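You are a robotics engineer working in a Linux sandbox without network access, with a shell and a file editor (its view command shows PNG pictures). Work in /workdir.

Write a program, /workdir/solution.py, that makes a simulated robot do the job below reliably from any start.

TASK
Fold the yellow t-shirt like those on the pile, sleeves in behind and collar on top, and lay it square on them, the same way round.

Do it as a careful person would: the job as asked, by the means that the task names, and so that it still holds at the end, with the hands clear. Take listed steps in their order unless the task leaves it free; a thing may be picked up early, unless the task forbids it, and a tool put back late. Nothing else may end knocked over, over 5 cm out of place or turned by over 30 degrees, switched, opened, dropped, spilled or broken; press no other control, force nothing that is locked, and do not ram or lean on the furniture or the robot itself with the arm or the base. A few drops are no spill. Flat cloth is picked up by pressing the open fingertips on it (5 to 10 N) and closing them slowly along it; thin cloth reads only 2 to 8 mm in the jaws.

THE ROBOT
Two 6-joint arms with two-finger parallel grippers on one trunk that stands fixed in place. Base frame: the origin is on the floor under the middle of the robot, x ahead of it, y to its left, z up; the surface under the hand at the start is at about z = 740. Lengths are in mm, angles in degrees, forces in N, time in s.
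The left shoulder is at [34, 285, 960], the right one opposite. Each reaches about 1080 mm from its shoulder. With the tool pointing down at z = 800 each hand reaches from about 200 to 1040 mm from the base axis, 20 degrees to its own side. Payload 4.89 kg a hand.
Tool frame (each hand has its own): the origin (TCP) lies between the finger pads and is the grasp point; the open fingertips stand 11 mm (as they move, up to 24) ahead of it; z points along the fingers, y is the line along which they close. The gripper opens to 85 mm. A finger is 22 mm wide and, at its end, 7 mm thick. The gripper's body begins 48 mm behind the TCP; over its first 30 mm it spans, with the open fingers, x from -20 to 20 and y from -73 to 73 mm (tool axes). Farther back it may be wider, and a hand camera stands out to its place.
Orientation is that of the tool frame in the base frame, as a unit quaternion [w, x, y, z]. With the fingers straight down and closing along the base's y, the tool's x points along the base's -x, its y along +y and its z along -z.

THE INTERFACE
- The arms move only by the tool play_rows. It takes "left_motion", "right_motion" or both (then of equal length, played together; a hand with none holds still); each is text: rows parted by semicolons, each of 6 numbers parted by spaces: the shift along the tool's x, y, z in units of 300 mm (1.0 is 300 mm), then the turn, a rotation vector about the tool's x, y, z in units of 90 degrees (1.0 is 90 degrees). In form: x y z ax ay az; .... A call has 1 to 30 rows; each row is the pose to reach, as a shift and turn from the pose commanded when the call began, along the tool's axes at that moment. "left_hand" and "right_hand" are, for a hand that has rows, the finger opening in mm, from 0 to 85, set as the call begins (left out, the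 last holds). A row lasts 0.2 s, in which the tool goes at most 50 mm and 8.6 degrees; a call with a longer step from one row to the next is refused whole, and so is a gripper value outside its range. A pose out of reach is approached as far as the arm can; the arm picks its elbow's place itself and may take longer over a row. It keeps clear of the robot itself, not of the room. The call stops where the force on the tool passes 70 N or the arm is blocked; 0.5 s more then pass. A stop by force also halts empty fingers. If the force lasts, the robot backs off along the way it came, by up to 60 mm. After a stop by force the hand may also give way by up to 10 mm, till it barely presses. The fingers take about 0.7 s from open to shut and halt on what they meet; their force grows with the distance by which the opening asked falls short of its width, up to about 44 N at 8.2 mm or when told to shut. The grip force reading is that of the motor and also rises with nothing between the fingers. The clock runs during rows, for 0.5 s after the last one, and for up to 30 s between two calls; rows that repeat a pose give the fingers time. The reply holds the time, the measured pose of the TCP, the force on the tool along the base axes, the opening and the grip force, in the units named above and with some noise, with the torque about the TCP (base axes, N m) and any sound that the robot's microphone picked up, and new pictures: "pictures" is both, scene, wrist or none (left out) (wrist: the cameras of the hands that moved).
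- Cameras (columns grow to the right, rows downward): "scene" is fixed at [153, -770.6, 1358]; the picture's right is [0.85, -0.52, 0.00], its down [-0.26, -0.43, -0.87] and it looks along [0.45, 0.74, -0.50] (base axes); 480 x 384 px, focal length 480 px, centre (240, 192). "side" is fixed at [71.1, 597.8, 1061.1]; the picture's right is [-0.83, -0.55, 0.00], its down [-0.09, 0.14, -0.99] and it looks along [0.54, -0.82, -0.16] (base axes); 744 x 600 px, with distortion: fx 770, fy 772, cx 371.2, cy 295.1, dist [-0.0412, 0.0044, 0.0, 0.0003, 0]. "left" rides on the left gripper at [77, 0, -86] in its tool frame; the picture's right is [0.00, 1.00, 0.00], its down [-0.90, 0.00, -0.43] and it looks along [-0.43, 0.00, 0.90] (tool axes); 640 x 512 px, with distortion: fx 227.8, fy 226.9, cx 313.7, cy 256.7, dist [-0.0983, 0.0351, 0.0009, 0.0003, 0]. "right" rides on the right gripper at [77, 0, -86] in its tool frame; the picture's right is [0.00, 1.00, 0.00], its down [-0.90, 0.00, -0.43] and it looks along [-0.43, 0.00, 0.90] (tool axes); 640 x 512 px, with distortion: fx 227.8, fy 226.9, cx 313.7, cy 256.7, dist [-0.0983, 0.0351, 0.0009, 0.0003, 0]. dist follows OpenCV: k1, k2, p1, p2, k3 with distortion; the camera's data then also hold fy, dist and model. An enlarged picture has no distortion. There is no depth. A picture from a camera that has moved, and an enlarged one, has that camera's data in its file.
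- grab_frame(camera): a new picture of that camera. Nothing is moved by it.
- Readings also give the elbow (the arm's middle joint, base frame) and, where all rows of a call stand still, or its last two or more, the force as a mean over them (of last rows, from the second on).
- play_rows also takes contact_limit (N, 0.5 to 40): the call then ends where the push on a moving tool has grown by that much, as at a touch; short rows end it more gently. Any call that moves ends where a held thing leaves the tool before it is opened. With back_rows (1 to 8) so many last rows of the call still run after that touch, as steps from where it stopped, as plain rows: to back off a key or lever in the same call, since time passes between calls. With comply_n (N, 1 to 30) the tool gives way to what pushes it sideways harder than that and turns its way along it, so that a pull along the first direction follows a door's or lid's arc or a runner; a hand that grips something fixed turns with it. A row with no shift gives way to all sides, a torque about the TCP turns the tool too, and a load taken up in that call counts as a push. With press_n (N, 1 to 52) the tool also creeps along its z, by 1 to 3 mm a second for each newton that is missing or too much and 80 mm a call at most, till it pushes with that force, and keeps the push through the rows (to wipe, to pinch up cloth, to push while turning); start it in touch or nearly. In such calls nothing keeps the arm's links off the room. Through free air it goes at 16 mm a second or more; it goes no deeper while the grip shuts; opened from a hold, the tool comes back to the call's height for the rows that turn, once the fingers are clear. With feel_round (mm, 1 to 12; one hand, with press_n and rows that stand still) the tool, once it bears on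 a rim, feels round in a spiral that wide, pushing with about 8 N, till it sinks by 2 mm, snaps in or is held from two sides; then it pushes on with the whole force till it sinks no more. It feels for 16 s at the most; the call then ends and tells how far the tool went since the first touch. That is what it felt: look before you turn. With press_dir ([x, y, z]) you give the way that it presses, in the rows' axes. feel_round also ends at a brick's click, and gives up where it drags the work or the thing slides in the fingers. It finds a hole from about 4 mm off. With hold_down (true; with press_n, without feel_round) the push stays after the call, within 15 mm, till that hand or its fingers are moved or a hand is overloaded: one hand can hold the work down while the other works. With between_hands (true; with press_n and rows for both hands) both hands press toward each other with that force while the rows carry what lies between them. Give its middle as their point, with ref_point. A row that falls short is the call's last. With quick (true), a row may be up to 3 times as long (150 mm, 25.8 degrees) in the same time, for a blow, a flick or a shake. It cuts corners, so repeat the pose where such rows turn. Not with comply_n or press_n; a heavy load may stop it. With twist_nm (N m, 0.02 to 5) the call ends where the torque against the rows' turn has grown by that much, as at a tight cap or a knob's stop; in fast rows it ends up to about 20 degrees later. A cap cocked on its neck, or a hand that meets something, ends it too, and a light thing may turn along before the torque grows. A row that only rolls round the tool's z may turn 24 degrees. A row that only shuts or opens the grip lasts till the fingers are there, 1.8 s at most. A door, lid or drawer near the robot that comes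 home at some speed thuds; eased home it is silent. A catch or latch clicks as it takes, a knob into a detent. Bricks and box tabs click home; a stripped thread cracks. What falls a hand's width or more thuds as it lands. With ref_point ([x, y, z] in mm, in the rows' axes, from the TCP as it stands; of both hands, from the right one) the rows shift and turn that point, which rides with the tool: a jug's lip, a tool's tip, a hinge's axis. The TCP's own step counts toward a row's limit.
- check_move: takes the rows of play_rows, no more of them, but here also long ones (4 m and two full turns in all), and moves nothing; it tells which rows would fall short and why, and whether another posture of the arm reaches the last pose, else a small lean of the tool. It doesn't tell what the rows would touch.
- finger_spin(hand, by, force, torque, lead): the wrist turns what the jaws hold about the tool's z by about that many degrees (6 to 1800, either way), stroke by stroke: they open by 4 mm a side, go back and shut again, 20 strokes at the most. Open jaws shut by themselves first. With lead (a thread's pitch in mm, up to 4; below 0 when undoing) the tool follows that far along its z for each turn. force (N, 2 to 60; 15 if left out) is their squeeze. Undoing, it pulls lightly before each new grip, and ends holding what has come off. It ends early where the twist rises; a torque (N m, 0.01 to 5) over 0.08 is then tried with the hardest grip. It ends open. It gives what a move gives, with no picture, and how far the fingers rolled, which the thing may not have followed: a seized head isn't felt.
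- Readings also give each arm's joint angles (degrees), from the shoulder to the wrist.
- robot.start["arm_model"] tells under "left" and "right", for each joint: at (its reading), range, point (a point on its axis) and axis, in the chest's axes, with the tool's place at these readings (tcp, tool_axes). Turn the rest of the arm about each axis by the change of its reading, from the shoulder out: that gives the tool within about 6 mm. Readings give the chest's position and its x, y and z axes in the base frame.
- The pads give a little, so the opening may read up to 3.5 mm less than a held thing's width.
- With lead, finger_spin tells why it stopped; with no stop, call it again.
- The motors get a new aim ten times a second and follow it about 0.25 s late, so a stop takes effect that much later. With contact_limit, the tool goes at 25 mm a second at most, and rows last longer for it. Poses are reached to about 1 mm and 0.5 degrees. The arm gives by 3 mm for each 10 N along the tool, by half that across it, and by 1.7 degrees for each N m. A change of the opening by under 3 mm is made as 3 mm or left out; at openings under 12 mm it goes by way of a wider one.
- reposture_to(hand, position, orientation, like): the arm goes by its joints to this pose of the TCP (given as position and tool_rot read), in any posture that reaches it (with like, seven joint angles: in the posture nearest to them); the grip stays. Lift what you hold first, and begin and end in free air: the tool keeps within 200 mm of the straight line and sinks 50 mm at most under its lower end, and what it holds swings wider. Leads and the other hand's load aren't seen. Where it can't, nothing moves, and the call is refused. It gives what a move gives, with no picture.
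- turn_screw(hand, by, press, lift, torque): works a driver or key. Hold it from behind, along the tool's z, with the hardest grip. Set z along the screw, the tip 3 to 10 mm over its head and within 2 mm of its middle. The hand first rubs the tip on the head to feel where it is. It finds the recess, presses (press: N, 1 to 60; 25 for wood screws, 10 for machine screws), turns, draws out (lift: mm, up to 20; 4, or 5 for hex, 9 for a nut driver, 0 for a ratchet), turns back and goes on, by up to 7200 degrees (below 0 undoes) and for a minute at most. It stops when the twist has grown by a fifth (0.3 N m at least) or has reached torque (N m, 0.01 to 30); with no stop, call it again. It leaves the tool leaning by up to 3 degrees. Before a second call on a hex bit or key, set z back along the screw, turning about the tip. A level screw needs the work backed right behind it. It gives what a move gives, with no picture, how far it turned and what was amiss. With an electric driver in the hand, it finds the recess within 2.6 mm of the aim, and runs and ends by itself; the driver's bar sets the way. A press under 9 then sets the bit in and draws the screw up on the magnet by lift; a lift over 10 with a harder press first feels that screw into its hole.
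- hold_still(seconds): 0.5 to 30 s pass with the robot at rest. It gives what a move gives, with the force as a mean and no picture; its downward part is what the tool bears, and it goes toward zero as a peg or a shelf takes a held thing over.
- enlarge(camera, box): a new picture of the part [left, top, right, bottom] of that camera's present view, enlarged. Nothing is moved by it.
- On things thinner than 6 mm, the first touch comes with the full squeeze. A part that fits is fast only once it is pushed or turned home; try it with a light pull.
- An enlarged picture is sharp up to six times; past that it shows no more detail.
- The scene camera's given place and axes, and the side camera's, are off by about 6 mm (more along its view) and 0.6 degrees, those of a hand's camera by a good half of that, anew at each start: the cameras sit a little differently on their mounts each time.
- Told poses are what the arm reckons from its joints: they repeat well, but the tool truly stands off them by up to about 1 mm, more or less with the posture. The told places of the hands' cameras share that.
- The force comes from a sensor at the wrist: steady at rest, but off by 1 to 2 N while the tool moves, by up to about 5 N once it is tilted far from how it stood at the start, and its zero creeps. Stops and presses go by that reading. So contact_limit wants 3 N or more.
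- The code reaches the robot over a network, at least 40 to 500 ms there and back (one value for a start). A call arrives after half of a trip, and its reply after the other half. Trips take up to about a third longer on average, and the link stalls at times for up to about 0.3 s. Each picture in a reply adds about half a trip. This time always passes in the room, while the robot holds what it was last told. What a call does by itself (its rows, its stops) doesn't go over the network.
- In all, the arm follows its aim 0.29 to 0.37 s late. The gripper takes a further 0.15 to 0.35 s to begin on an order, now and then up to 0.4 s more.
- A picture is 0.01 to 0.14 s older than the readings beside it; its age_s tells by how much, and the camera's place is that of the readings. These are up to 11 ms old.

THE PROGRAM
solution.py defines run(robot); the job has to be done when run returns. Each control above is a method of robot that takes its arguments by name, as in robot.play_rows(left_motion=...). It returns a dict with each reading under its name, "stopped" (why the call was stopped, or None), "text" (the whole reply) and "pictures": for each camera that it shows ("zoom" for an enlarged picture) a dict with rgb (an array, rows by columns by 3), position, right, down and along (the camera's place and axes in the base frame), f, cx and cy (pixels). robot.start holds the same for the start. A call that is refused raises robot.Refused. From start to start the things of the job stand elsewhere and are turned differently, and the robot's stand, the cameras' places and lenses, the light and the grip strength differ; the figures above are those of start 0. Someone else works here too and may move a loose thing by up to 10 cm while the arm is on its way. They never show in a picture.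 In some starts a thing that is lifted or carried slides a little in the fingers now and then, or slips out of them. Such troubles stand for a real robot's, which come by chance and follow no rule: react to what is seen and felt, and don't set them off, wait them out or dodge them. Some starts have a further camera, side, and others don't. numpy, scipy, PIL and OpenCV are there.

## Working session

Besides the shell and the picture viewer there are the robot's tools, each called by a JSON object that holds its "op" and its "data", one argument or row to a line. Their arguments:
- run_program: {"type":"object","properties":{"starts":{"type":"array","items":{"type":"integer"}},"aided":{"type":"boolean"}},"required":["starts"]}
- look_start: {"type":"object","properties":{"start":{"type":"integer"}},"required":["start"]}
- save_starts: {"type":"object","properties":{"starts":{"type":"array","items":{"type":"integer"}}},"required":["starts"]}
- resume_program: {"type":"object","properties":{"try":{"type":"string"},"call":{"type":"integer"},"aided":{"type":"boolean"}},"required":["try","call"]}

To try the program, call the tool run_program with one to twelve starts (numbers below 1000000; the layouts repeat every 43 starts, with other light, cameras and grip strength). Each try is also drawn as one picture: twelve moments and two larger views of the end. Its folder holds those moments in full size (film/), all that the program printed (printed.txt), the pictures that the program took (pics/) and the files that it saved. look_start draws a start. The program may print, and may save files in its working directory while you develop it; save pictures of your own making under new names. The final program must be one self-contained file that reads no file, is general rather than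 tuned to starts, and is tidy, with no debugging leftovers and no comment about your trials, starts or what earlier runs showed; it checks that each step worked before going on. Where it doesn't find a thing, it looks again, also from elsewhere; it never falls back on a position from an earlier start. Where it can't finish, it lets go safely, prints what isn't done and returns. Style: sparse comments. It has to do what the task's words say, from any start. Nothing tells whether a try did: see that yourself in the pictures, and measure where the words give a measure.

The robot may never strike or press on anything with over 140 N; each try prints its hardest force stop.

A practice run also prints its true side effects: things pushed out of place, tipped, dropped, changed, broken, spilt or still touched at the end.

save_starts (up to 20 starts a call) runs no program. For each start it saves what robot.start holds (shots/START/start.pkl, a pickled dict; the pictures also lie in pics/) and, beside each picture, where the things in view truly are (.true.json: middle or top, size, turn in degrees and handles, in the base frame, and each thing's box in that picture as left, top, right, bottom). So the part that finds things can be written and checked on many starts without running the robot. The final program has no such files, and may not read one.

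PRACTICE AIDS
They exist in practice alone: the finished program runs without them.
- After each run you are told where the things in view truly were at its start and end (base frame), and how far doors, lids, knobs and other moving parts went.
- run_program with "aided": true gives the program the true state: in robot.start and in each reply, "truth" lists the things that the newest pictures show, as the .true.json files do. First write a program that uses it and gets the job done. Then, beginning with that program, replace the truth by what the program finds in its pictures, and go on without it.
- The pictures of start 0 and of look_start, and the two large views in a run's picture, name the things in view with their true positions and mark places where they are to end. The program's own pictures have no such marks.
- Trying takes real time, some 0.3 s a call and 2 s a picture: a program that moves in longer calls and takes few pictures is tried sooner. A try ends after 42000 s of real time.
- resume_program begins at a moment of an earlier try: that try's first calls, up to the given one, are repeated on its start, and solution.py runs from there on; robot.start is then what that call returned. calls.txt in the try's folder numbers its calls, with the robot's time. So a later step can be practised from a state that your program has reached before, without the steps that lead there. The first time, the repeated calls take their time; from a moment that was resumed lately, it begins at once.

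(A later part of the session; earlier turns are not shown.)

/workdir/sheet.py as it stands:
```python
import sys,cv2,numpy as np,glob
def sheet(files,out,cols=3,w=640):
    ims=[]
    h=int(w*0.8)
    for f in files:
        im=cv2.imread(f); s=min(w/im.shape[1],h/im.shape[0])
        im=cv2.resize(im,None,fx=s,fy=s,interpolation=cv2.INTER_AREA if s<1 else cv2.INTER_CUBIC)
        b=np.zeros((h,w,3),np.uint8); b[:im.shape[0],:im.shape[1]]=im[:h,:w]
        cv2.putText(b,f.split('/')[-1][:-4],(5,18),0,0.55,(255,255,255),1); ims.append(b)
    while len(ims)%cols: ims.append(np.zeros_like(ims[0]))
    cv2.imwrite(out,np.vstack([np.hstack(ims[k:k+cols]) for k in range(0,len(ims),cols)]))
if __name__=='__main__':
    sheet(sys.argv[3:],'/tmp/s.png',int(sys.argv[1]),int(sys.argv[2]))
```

View /tmp/s.png

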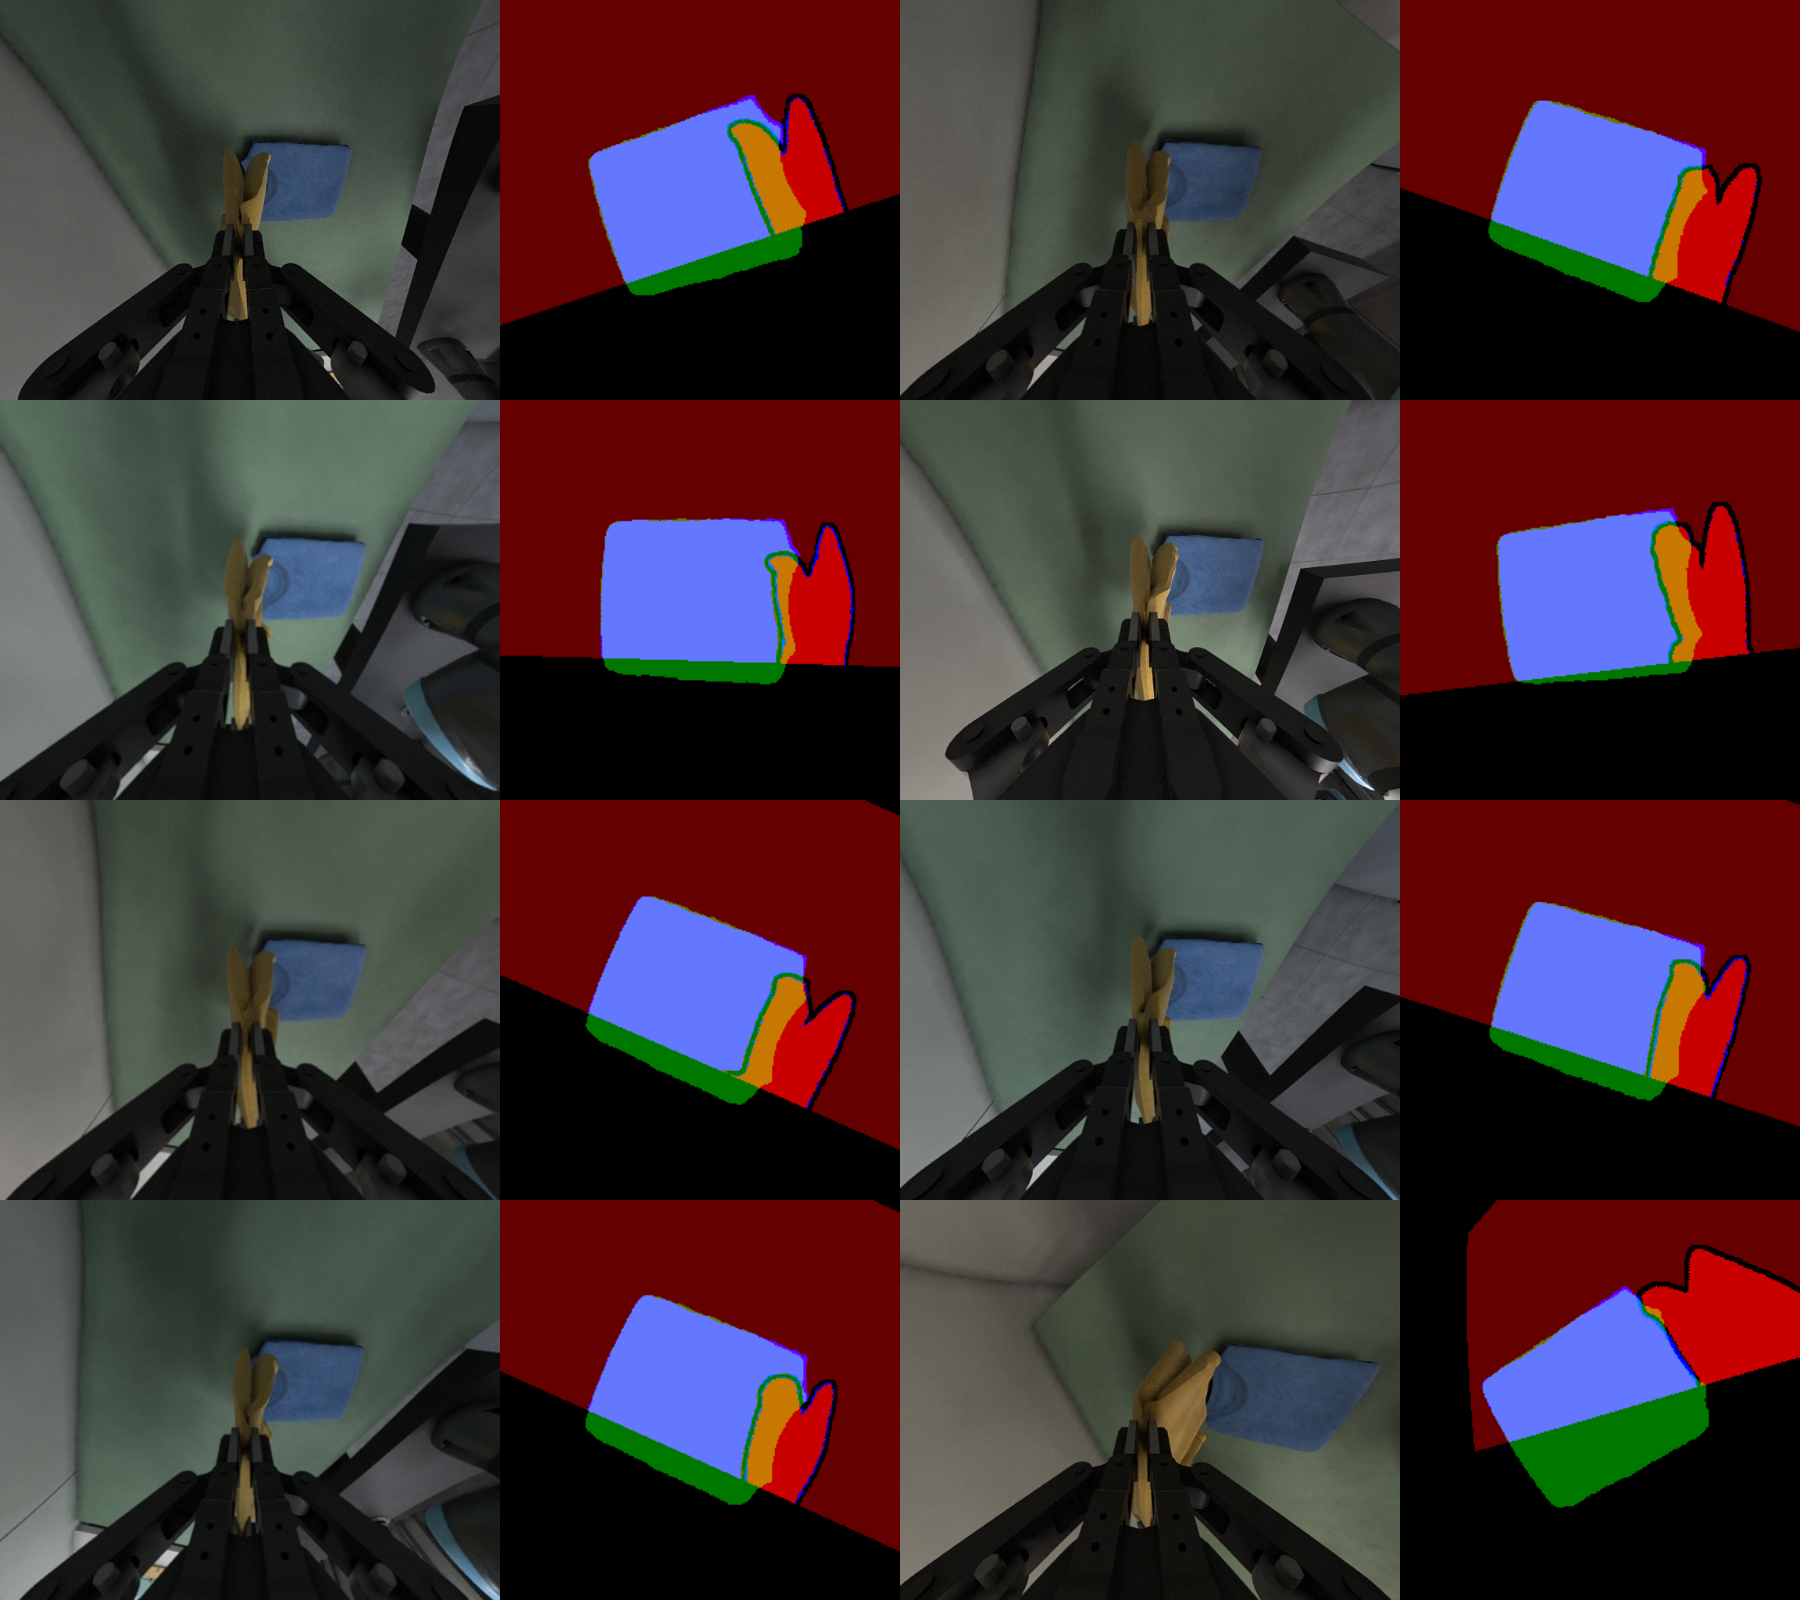

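```bash
cd /workdir; for k in 0 4 5 7 10 11 15 16 22 23 26 28; do echo $k $(grep -c "/pinch" runs/010_start$k/printed.txt); done; grep "pinch" runs/010_start10/printed.txt | cut -c1-200 | head -4; for k in 0 4 5 7 10 11 15 16 22 23 26 28; do grep -E "fold_hem/(pinch|fold_over)" runs/010_start$k/printed.txt | tail -3 | cut -c1-200; echo; done
```

```text
0 12
4 12
5 12
7 12
10 16
11 12
15 12
16 12
22 12
23 12
26 12
28 12
  fold_side/pinch t=26.2  | l p=[311, -311, 745] F=[-1, 0, 0] o=34.4 g=0.1 tilt=0 | r p=[604, -431, 746] F=[0, 0, 0] o=34.0 g=0.0 tilt=0
  fold_side/pinch t=28.1  | l p=[311, -311, 740] F=[0, 0, 6] o=34.4 g=0.8 tilt=0 | r p=[605, -432, 741] F=[-2, 0, 9] o=34.8 g=1.5 tilt=0
  fold_side/pinch t=30.7  | l p=[312, -311, 741] F=[0, 0, 6] o=0.0 g=24.4 tilt=0 | r p=[605, -431, 742] F=[0, 1, 9] o=3.0 g=29.6 tilt=0
  fold_side/pinch t=33.1  | l p=[312, -311, 742] F=[-1, 0, 1] o=34.0 g=0.0 tilt=0 | r p=[605, -431, 743] F=[0, 0, 0] o=34.0 g=0.1 tilt=0
  fold_hem/pinch t=67.6  | l p=[272, -47, 742] F=[-1, 2, 10] o=32.0 g=1.4 tilt=8 | r p=[264, -176, 742] F=[-1, -1, 2] o=32.3 g=0.2 tilt=5
  fold_hem/pinch t=69.7  | l p=[273, -48, 743] F=[2, 0, 8] o=2.7 g=44.2 tilt=9 | r p=[265, -176, 743] F=[-1, 0, 7] o=4.8 g=44.0 tilt=5
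  fold_hem/fold_over t=74.2  | l p=[638, -69, 756] F=[2, 0, 1] o=2.7 g=43.9 tilt=25 | r p=[629, -208, 758] F=[2, 0, 2] o=4.1 g=44.1 tilt=25

  fold_hem/pinch t=74.0  | l p=[313, -8, 743] F=[-2, 2, 11] o=32.0 g=1.5 tilt=8 | r p=[329, -132, 743] F=[-2, 0, 9] o=32.0 g=0.4 tilt=8
  fold_hem/pinch t=76.1  | l p=[315, -8, 744] F=[1, 0, 7] o=3.1 g=45.2 tilt=9 | r p=[329, -132, 743] F=[-2, 0, 11] o=3.1 g=44.8 tilt=8
  fold_hem/fold_over t=80.9  | l p=[675, 40, 756] F=[-1, -1, 1] o=3.1 g=44.6 tilt=25 | r p=[691, -90, 759] F=[0, 0, 1] o=3.1 g=45.2 tilt=25

  fold_hem/pinch t=70.4  | l p=[448, 18, 742] F=[-2, 1, 9] o=32.4 g=0.4 tilt=8 | r p=[515, -104, 743] F=[-2, -1, 10] o=33.2 g=1.6 tilt=8
  fold_hem/pinch t=72.2  | l p=[450, 18, 743] F=[-1, 1, 7] o=4.0 g=22.8 tilt=8 | r p=[515, -104, 743] F=[1, 1, 7] o=4.0 g=23.1 tilt=9
  fold_hem/fold_over t=76.8  | l p=[773, 187, 757] F=[0, 0, 1] o=3.6 g=22.2 tilt=25 | r p=[839, 60, 756] F=[1, 2, 2] o=3.6 g=22.3 tilt=6

  fold_hem/pinch t=61.8  | l p=[443, -28, 743] F=[-2, 1, 12] o=32.0 g=1.1 tilt=8 | r p=[453, -154, 743] F=[-1, -1, 10] o=32.0 g=1.0 tilt=8
  fold_hem/pinch t=63.9  | l p=[445, -28, 743] F=[0, 1, 7] o=3.1 g=42.0 tilt=9 | r p=[454, -154, 744] F=[0, -1, 8] o=3.5 g=41.9 tilt=9
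  fold_hem/fold_over t=68.4  | l p=[803, 0, 756] F=[1, -2, 1] o=3.1 g=41.5 tilt=19 | r p=[812, -136, 757] F=[0, 1, 2] o=3.1 g=42.0 tilt=21

  fold_hem/pinch t=83.0  | l p=[313, -99, 742] F=[-2, 4, 11] o=32.9 g=1.5 tilt=8 | r p=[298, -234, 743] F=[0, -2, 8] o=32.9 g=0.2 tilt=3
  fold_hem/pinch t=85.0  | l p=[314, -100, 742] F=[0, 0, 6] o=5.2 g=29.9 tilt=9 | r p=[299, -234, 744] F=[2, 0, 8] o=4.1 g=29.6 tilt=3
  fold_hem/fold_over t=89.8  | l p=[677, -141, 755] F=[0, -1, 1] o=4.8 g=29.4 tilt=21 | r p=[659, -283, 757] F=[0, 1, 2] o=4.1 g=30.0 tilt=25

  fold_hem/pinch t=72.3  | l p=[318, 65, 743] F=[-3, 1, 11] o=32.5 g=1.2 tilt=8 | r p=[289, -65, 743] F=[-1, 0, 9] o=32.5 g=0.8 tilt=9
  fold_hem/pinch t=74.4  | l p=[319, 65, 743] F=[-1, 0, 7] o=2.8 g=43.1 tilt=9 | r p=[290, -65, 743] F=[0, 0, 7] o=3.6 g=43.2 tilt=9
  fold_hem/fold_over t=79.1  | l p=[674, -8, 759] F=[-1, -2, 0] o=2.8 g=42.8 tilt=25 | r p=[642, -150, 758] F=[0, 2, 2] o=3.1 g=42.4 tilt=25

  fold_hem/pinch t=72.4  | l p=[479, 193, 743] F=[0, 1, 9] o=32.0 g=1.4 tilt=8 | r p=[469, 63, 743] F=[-2, -3, 11] o=32.4 g=1.3 tilt=8
  fold_hem/pinch t=74.7  | l p=[479, 193, 744] F=[2, 1, 8] o=3.2 g=42.0 tilt=9 | r p=[471, 64, 744] F=[1, 1, 7] o=3.2 g=42.4 tilt=9
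  fold_hem/fold_over t=79.5  | l p=[843, 166, 757] F=[-2, -3, 2] o=3.2 g=41.8 tilt=18 | r p=[831, 30, 757] F=[-1, 2, 4] o=3.2 g=42.0 tilt=17

  fold_hem/pinch t=75.4  | l p=[344, 13, 743] F=[-2, 3, 11] o=32.8 g=1.1 tilt=8 | r p=[337, -120, 743] F=[0, -1, 9] o=32.8 g=0.7 tilt=8
  fold_hem/pinch t=77.4  | l p=[345, 12, 743] F=[0, -1, 8] o=4.3 g=24.8 tilt=9 | r p=[338, -119, 744] F=[0, 0, 8] o=4.1 g=24.9 tilt=9
  fold_hem/fold_over t=82.2  | l p=[706, -4, 757] F=[2, 0, 1] o=3.5 g=25.2 tilt=25 | r p=[698, -145, 757] F=[-1, 0, 1] o=3.5 g=24.8 tilt=25

  fold_hem/pinch t=70.0  | l p=[389, 197, 746] F=[0, 0, 1] o=31.6 g=0.2 tilt=8 | r p=[436, 80, 743] F=[0, 0, 10] o=32.9 g=0.7 tilt=8
  fold_hem/pinch t=72.4  | l p=[390, 197, 746] F=[-1, 1, 8] o=2.9 g=25.4 tilt=8 | r p=[437, 81, 744] F=[0, 0, 8] o=4.0 g=24.3 tilt=9
  fold_hem/fold_over t=76.9  | l p=[733, 324, 758] F=[1, 0, 3] o=2.4 g=24.4 tilt=25 | r p=[778, 199, 757] F=[0, 0, 2] o=4.0 g=24.5 tilt=15

  fold_hem/pinch t=62.1  | l p=[322, 69, 743] F=[-2, 1, 7] o=32.4 g=0.4 tilt=8 | r p=[346, -60, 743] F=[1, 0, 5] o=32.4 g=0.1 tilt=9
  fold_hem/pinch t=64.0  | l p=[323, 68, 743] F=[0, -1, 8] o=4.0 g=36.3 tilt=9 | r p=[347, -60, 743] F=[0, 0, 8] o=3.2 g=37.0 tilt=9
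  fold_hem/fold_over t=68.6  | l p=[680, 135, 757] F=[0, -2, 2] o=3.6 g=36.7 tilt=25 | r p=[702, -3, 758] F=[0, 0, 1] o=3.2 g=36.6 tilt=25

  fold_hem/pinch t=63.8  | l p=[357, 19, 742] F=[0, 0, 2] o=31.5 g=0.0 tilt=8 | r p=[366, -108, 741] F=[-1, -1, 7] o=32.8 g=1.7 tilt=9
  fold_hem/pinch t=65.7  | l p=[357, 18, 743] F=[-1, 1, 8] o=3.6 g=34.8 tilt=9 | r p=[367, -108, 743] F=[1, -1, 7] o=3.6 g=34.6 tilt=9
  fold_hem/fold_over t=70.1  | l p=[723, 42, 759] F=[0, -1, 2] o=3.6 g=34.7 tilt=25 | r p=[731, -92, 757] F=[-1, 3, 2] o=3.6 g=35.1 tilt=25

  fold_hem/pinch t=69.1  | l p=[390, -12, 743] F=[-3, 3, 10] o=32.8 g=1.9 tilt=8 | r p=[433, -143, 743] F=[-2, -3, 9] o=31.9 g=1.2 tilt=8
  fold_hem/pinch t=72.3  | l p=[392, -12, 743] F=[1, 0, 7] o=3.3 g=32.6 tilt=9 | r p=[434, -142, 743] F=[-1, 1, 8] o=4.0 g=32.9 tilt=9
  fold_hem/fold_over t=76.9  | l p=[734, 101, 755] F=[-1, -1, 1] o=3.3 g=33.0 tilt=25 | r p=[777, -37, 755] F=[1, 1, 2] o=3.5 g=32.9 tilt=19
```

```bash
cd /workdir; sed -n 8,26p runs/010_start10/printed.txt | cut -c1-210; for k in 0 4 5 7 11 15 16 22 23 26 28; do grep -E "fold_side/pinch" runs/010_start$k/printed.txt | sed -n '2,3p;5,6p' | sed -E 's/p=\[[^,]*,[^,]*, /z/g; s/tilt=0//g; s/fold_side.pinch//' | tr '\n' ' ' | sed -E 's/t=[0-9.]+//g; s/F=\[[^,]*,[^,]*, /F/g; s/ +/ /g'; echo; done; python3 sheet.py 4 480 runs/010_start10/d0[2345]_seen.jpg  runs/010_start7/d0[2345]_seen.jpg runs/010_start16/d0[2345]_seen.jpg
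```

```text
SEEN origin [ 304.3 -146.5] yaw -7.8 endyaw 0.1 L 445.8 W 330.2 endW 327.9 over 91.5 neck [446, 0] real 15
   TRUE SEEN corners [[-1, -166], [346, -252], [345, 253], [-1, 167]] own [[-1, -166], [-1, 167], [345, 253], [346, -252]] [742, 742, 743, 743] neck [434, 1] top 748.0 1.0
  look_down/travel t=20.4  | l p=[549, -9, 1081] F=[0, 0, 0] o=85.1 g=0.1 tilt=0 | r p=[569, -409, 1081] F=[0, 0, 0] o=85.1 g=0.0 tilt=0
  look_down/travel t=22.6  | l p=[551, -211, 1020] F=[0, -1, 0] o=85.1 g=0.0 tilt=0 | r p=[564, -611, 1020] F=[0, 0, 0] o=85.1 g=0.1 tilt=0
PILE [ 515.2 -610. ] yaw 19.9 L 216.1 W 176.8 top 780.6 ERR [-1, -1] 0.9
  fold_side/pinch t=26.2  | l p=[311, -311, 745] F=[-1, 0, 0] o=34.4 g=0.1 tilt=0 | r p=[604, -431, 746] F=[0, 0, 0] o=34.0 g=0.0 tilt=0
  fold_side/pinch t=28.1  | l p=[311, -311, 740] F=[0, 0, 6] o=34.4 g=0.8 tilt=0 | r p=[605, -432, 741] F=[-2, 0, 9] o=34.8 g=1.5 tilt=0
  fold_side/pinch t=30.7  | l p=[312, -311, 741] F=[0, 0, 6] o=0.0 g=24.4 tilt=0 | r p=[605, -431, 742] F=[0, 1, 9] o=3.0 g=29.6 tilt=0
  fold_side/pinch t=33.1  | l p=[312, -311, 742] F=[-1, 0, 1] o=34.0 g=0.0 tilt=0 | r p=[605, -431, 743] F=[0, 0, 0] o=34.0 g=0.1 tilt=0
  pinch/shift t=34.3  | l p=[311, -311, 798] F=[0, 0, 0] o=34.0 g=0.1 tilt=0 | r p=[604, -431, 799] F=[0, -1, -1] o=34.0 g=0.0 tilt=0
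  look_from/travel t=38.0  | l p=[575, -52, 1139] F=[0, 0, 0] o=85.1 g=0.0 tilt=0 | r p=[539, -309, 1140] F=[0, 0, -1] o=85.1 g=0.1 tilt=0
SEEN origin [ 301.8 -163. ] yaw -7.5 endyaw 0.7 L 442.7 W 325.5 endW 322.7 over 93.5 neck [443, -2] real 197
   TRUE SEEN corners [[-3, 162], [2, -164], [356, -223], [339, 252]] own [[2, -164], [-3, 162], [339, 252], [341, -238]] [742, 742, 742, 741] neck [431, 2] top 753.0 1.0
  fold_side/pinch t=42.4  | l p=[310, -322, 744] F=[0, 0, 0] o=34.4 g=0.0 tilt=0 | r p=[598, -432, 745] F=[0, -1, 0] o=33.7 g=0.1 tilt=0
  fold_side/pinch t=44.4  | l p=[310, -322, 740] F=[0, 1, 8] o=34.8 g=1.3 tilt=0 | r p=[598, -432, 741] F=[-2, 0, 9] o=34.0 g=1.1 tilt=0
  fold_side/pinch t=46.4  | l p=[310, -322, 741] F=[0, -1, 7] o=2.2 g=30.4 tilt=0 | r p=[599, -431, 742] F=[0, 1, 9] o=3.0 g=29.4 tilt=0
  fold_side/fold_over t=50.0  | l p=[321, -227, 748] F=[0, -1, 1] o=2.2 g=30.2 tilt=0 | r p=[631, -209, 748] F=[0, 0, 1] o=3.0 g=29.4 tilt=0
  fold_over/release t=51.6  | l p=[321, -227, 748] F=[0, 0, 0] o=25.2 g=0.1 tilt=0 | r p=[631, -209, 748] F=[0, 0, 0] o=24.8 g=0.0 tilt=0
  release/shift t=53.6  | l p=[327, -182, 797] F=[0, 0, 0] o=25.2 g=0.0 tilt=0 | r p=[638, -165, 798] F=[0, -1, -1] o=24.8 g=0.1 tilt=0
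 | l z741] F7] o=34.0 g=0.6 | r z741] F8] o=34.3 g=1.0 | l z742] F8] o=3.1 g=43.7 | r z742] F8] o=2.4 g=43.5 | l z741] F7] o=34.3 g=0.6 | r z741] F10] o=34.3 g=1.7 | l z742] F8] o=2.4 g=44.7 | r z742] F8] o=2.0 g=44.3 
 | l z742] F8] o=33.9 g=1.4 | r z741] F7] o=33.9 g=1.5 | l z743] F8] o=3.5 g=44.9 | r z742] F8] o=2.3 g=44.8 | l z741] F8] o=34.7 g=0.7 | r z741] F8] o=33.9 g=0.9 | l z742] F7] o=2.7 g=12.6 | r z742] F7] o=3.1 g=44.5 
 | l z741] F8] o=34.8 g=1.7 | r z741] F8] o=34.4 g=1.1 | l z742] F8] o=4.0 g=22.9 | r z742] F7] o=3.6 g=4.7 | l z741] F7] o=34.0 g=0.4 | r z741] F10] o=34.0 g=1.0 | l z742] F6] o=2.8 g=22.7 | r z742] F7] o=2.4 g=23.2 
 | l z741] F7] o=34.3 g=0.6 | r z741] F7] o=34.3 g=0.2 | l z742] F8] o=3.1 g=41.4 | r z743] F8] o=2.7 g=42.0 | l z741] F7] o=33.9 g=0.4 | r z741] F8] o=33.9 g=1.0 | l z742] F8] o=2.3 g=41.6 | r z743] F9] o=3.1 g=41.8 
 | l z741] F7] o=33.6 g=1.0 | r z741] F8] o=34.4 g=0.6 | l z742] F7] o=3.1 g=43.2 | r z742] F7] o=2.8 g=15.3 | l z741] F8] o=33.9 g=0.9 | r z741] F9] o=34.7 g=1.5 | l z742] F7] o=2.0 g=42.5 | r z742] F8] o=2.0 g=43.0 
 | l z741] F8] o=34.4 g=1.1 | r z741] F10] o=34.8 g=0.9 | l z743] F7] o=3.6 g=42.4 | r z742] F8] o=2.8 g=42.7 | l z742] F8] o=34.4 g=0.9 | r z741] F8] o=34.0 g=1.3 | l z743] F8] o=2.0 g=42.2 | r z742] F8] o=3.2 g=41.4 
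 | l z741] F6] o=34.5 g=0.7 | r z741] F7] o=34.8 g=0.9 | l z742] F8] o=3.2 g=24.6 | r z742] F7] o=3.5 g=10.2 | l z741] F8] o=33.9 g=0.4 | r z741] F9] o=33.9 g=1.3 | l z742] F8] o=3.2 g=3.9 | r z742] F7] o=2.3 g=24.8 
 | l z741] F7] o=34.0 g=1.3 | r z742] F8] o=34.4 g=0.4 | l z742] F7] o=2.9 g=25.2 | r z743] F7] o=2.4 g=24.7 | l z741] F8] o=34.0 g=0.2 | r z741] F8] o=34.0 g=0.9 | l z742] F7] o=2.4 g=25.0 | r z742] F9] o=2.9 g=25.3 
 | l z741] F5] o=34.4 g=0.2 | r z740] F10] o=34.8 g=1.4 | l z742] F8] o=3.6 g=36.4 | r z742] F7] o=2.4 g=37.1 | l z741] F8] o=34.8 g=0.9 | r z741] F8] o=34.0 g=0.6 | l z742] F7] o=2.4 g=36.8 | r z742] F9] o=3.2 g=36.7 
 | l z741] F7] o=34.4 g=0.9 | r z741] F6] o=34.9 g=0.7 | l z742] F8] o=3.1 g=34.8 | r z742] F8] o=3.6 g=11.7 | l z741] F6] o=33.6 g=0.2 | r z741] F8] o=34.0 g=0.6 | l z742] F7] o=2.3 g=34.2 | r z742] F8] o=2.7 g=35.0 
 | l z741] F9] o=34.8 g=1.2 | r z741] F8] o=34.8 g=0.5 | l z742] F8] o=2.0 g=33.2 | r z743] F7] o=2.0 g=32.6 | l z741] F8] o=34.1 g=0.9 | r z741] F11] o=34.3 g=1.3 | l z743] F8] o=3.3 g=8.7 | r z742] F8] o=2.4 g=33.2 
```

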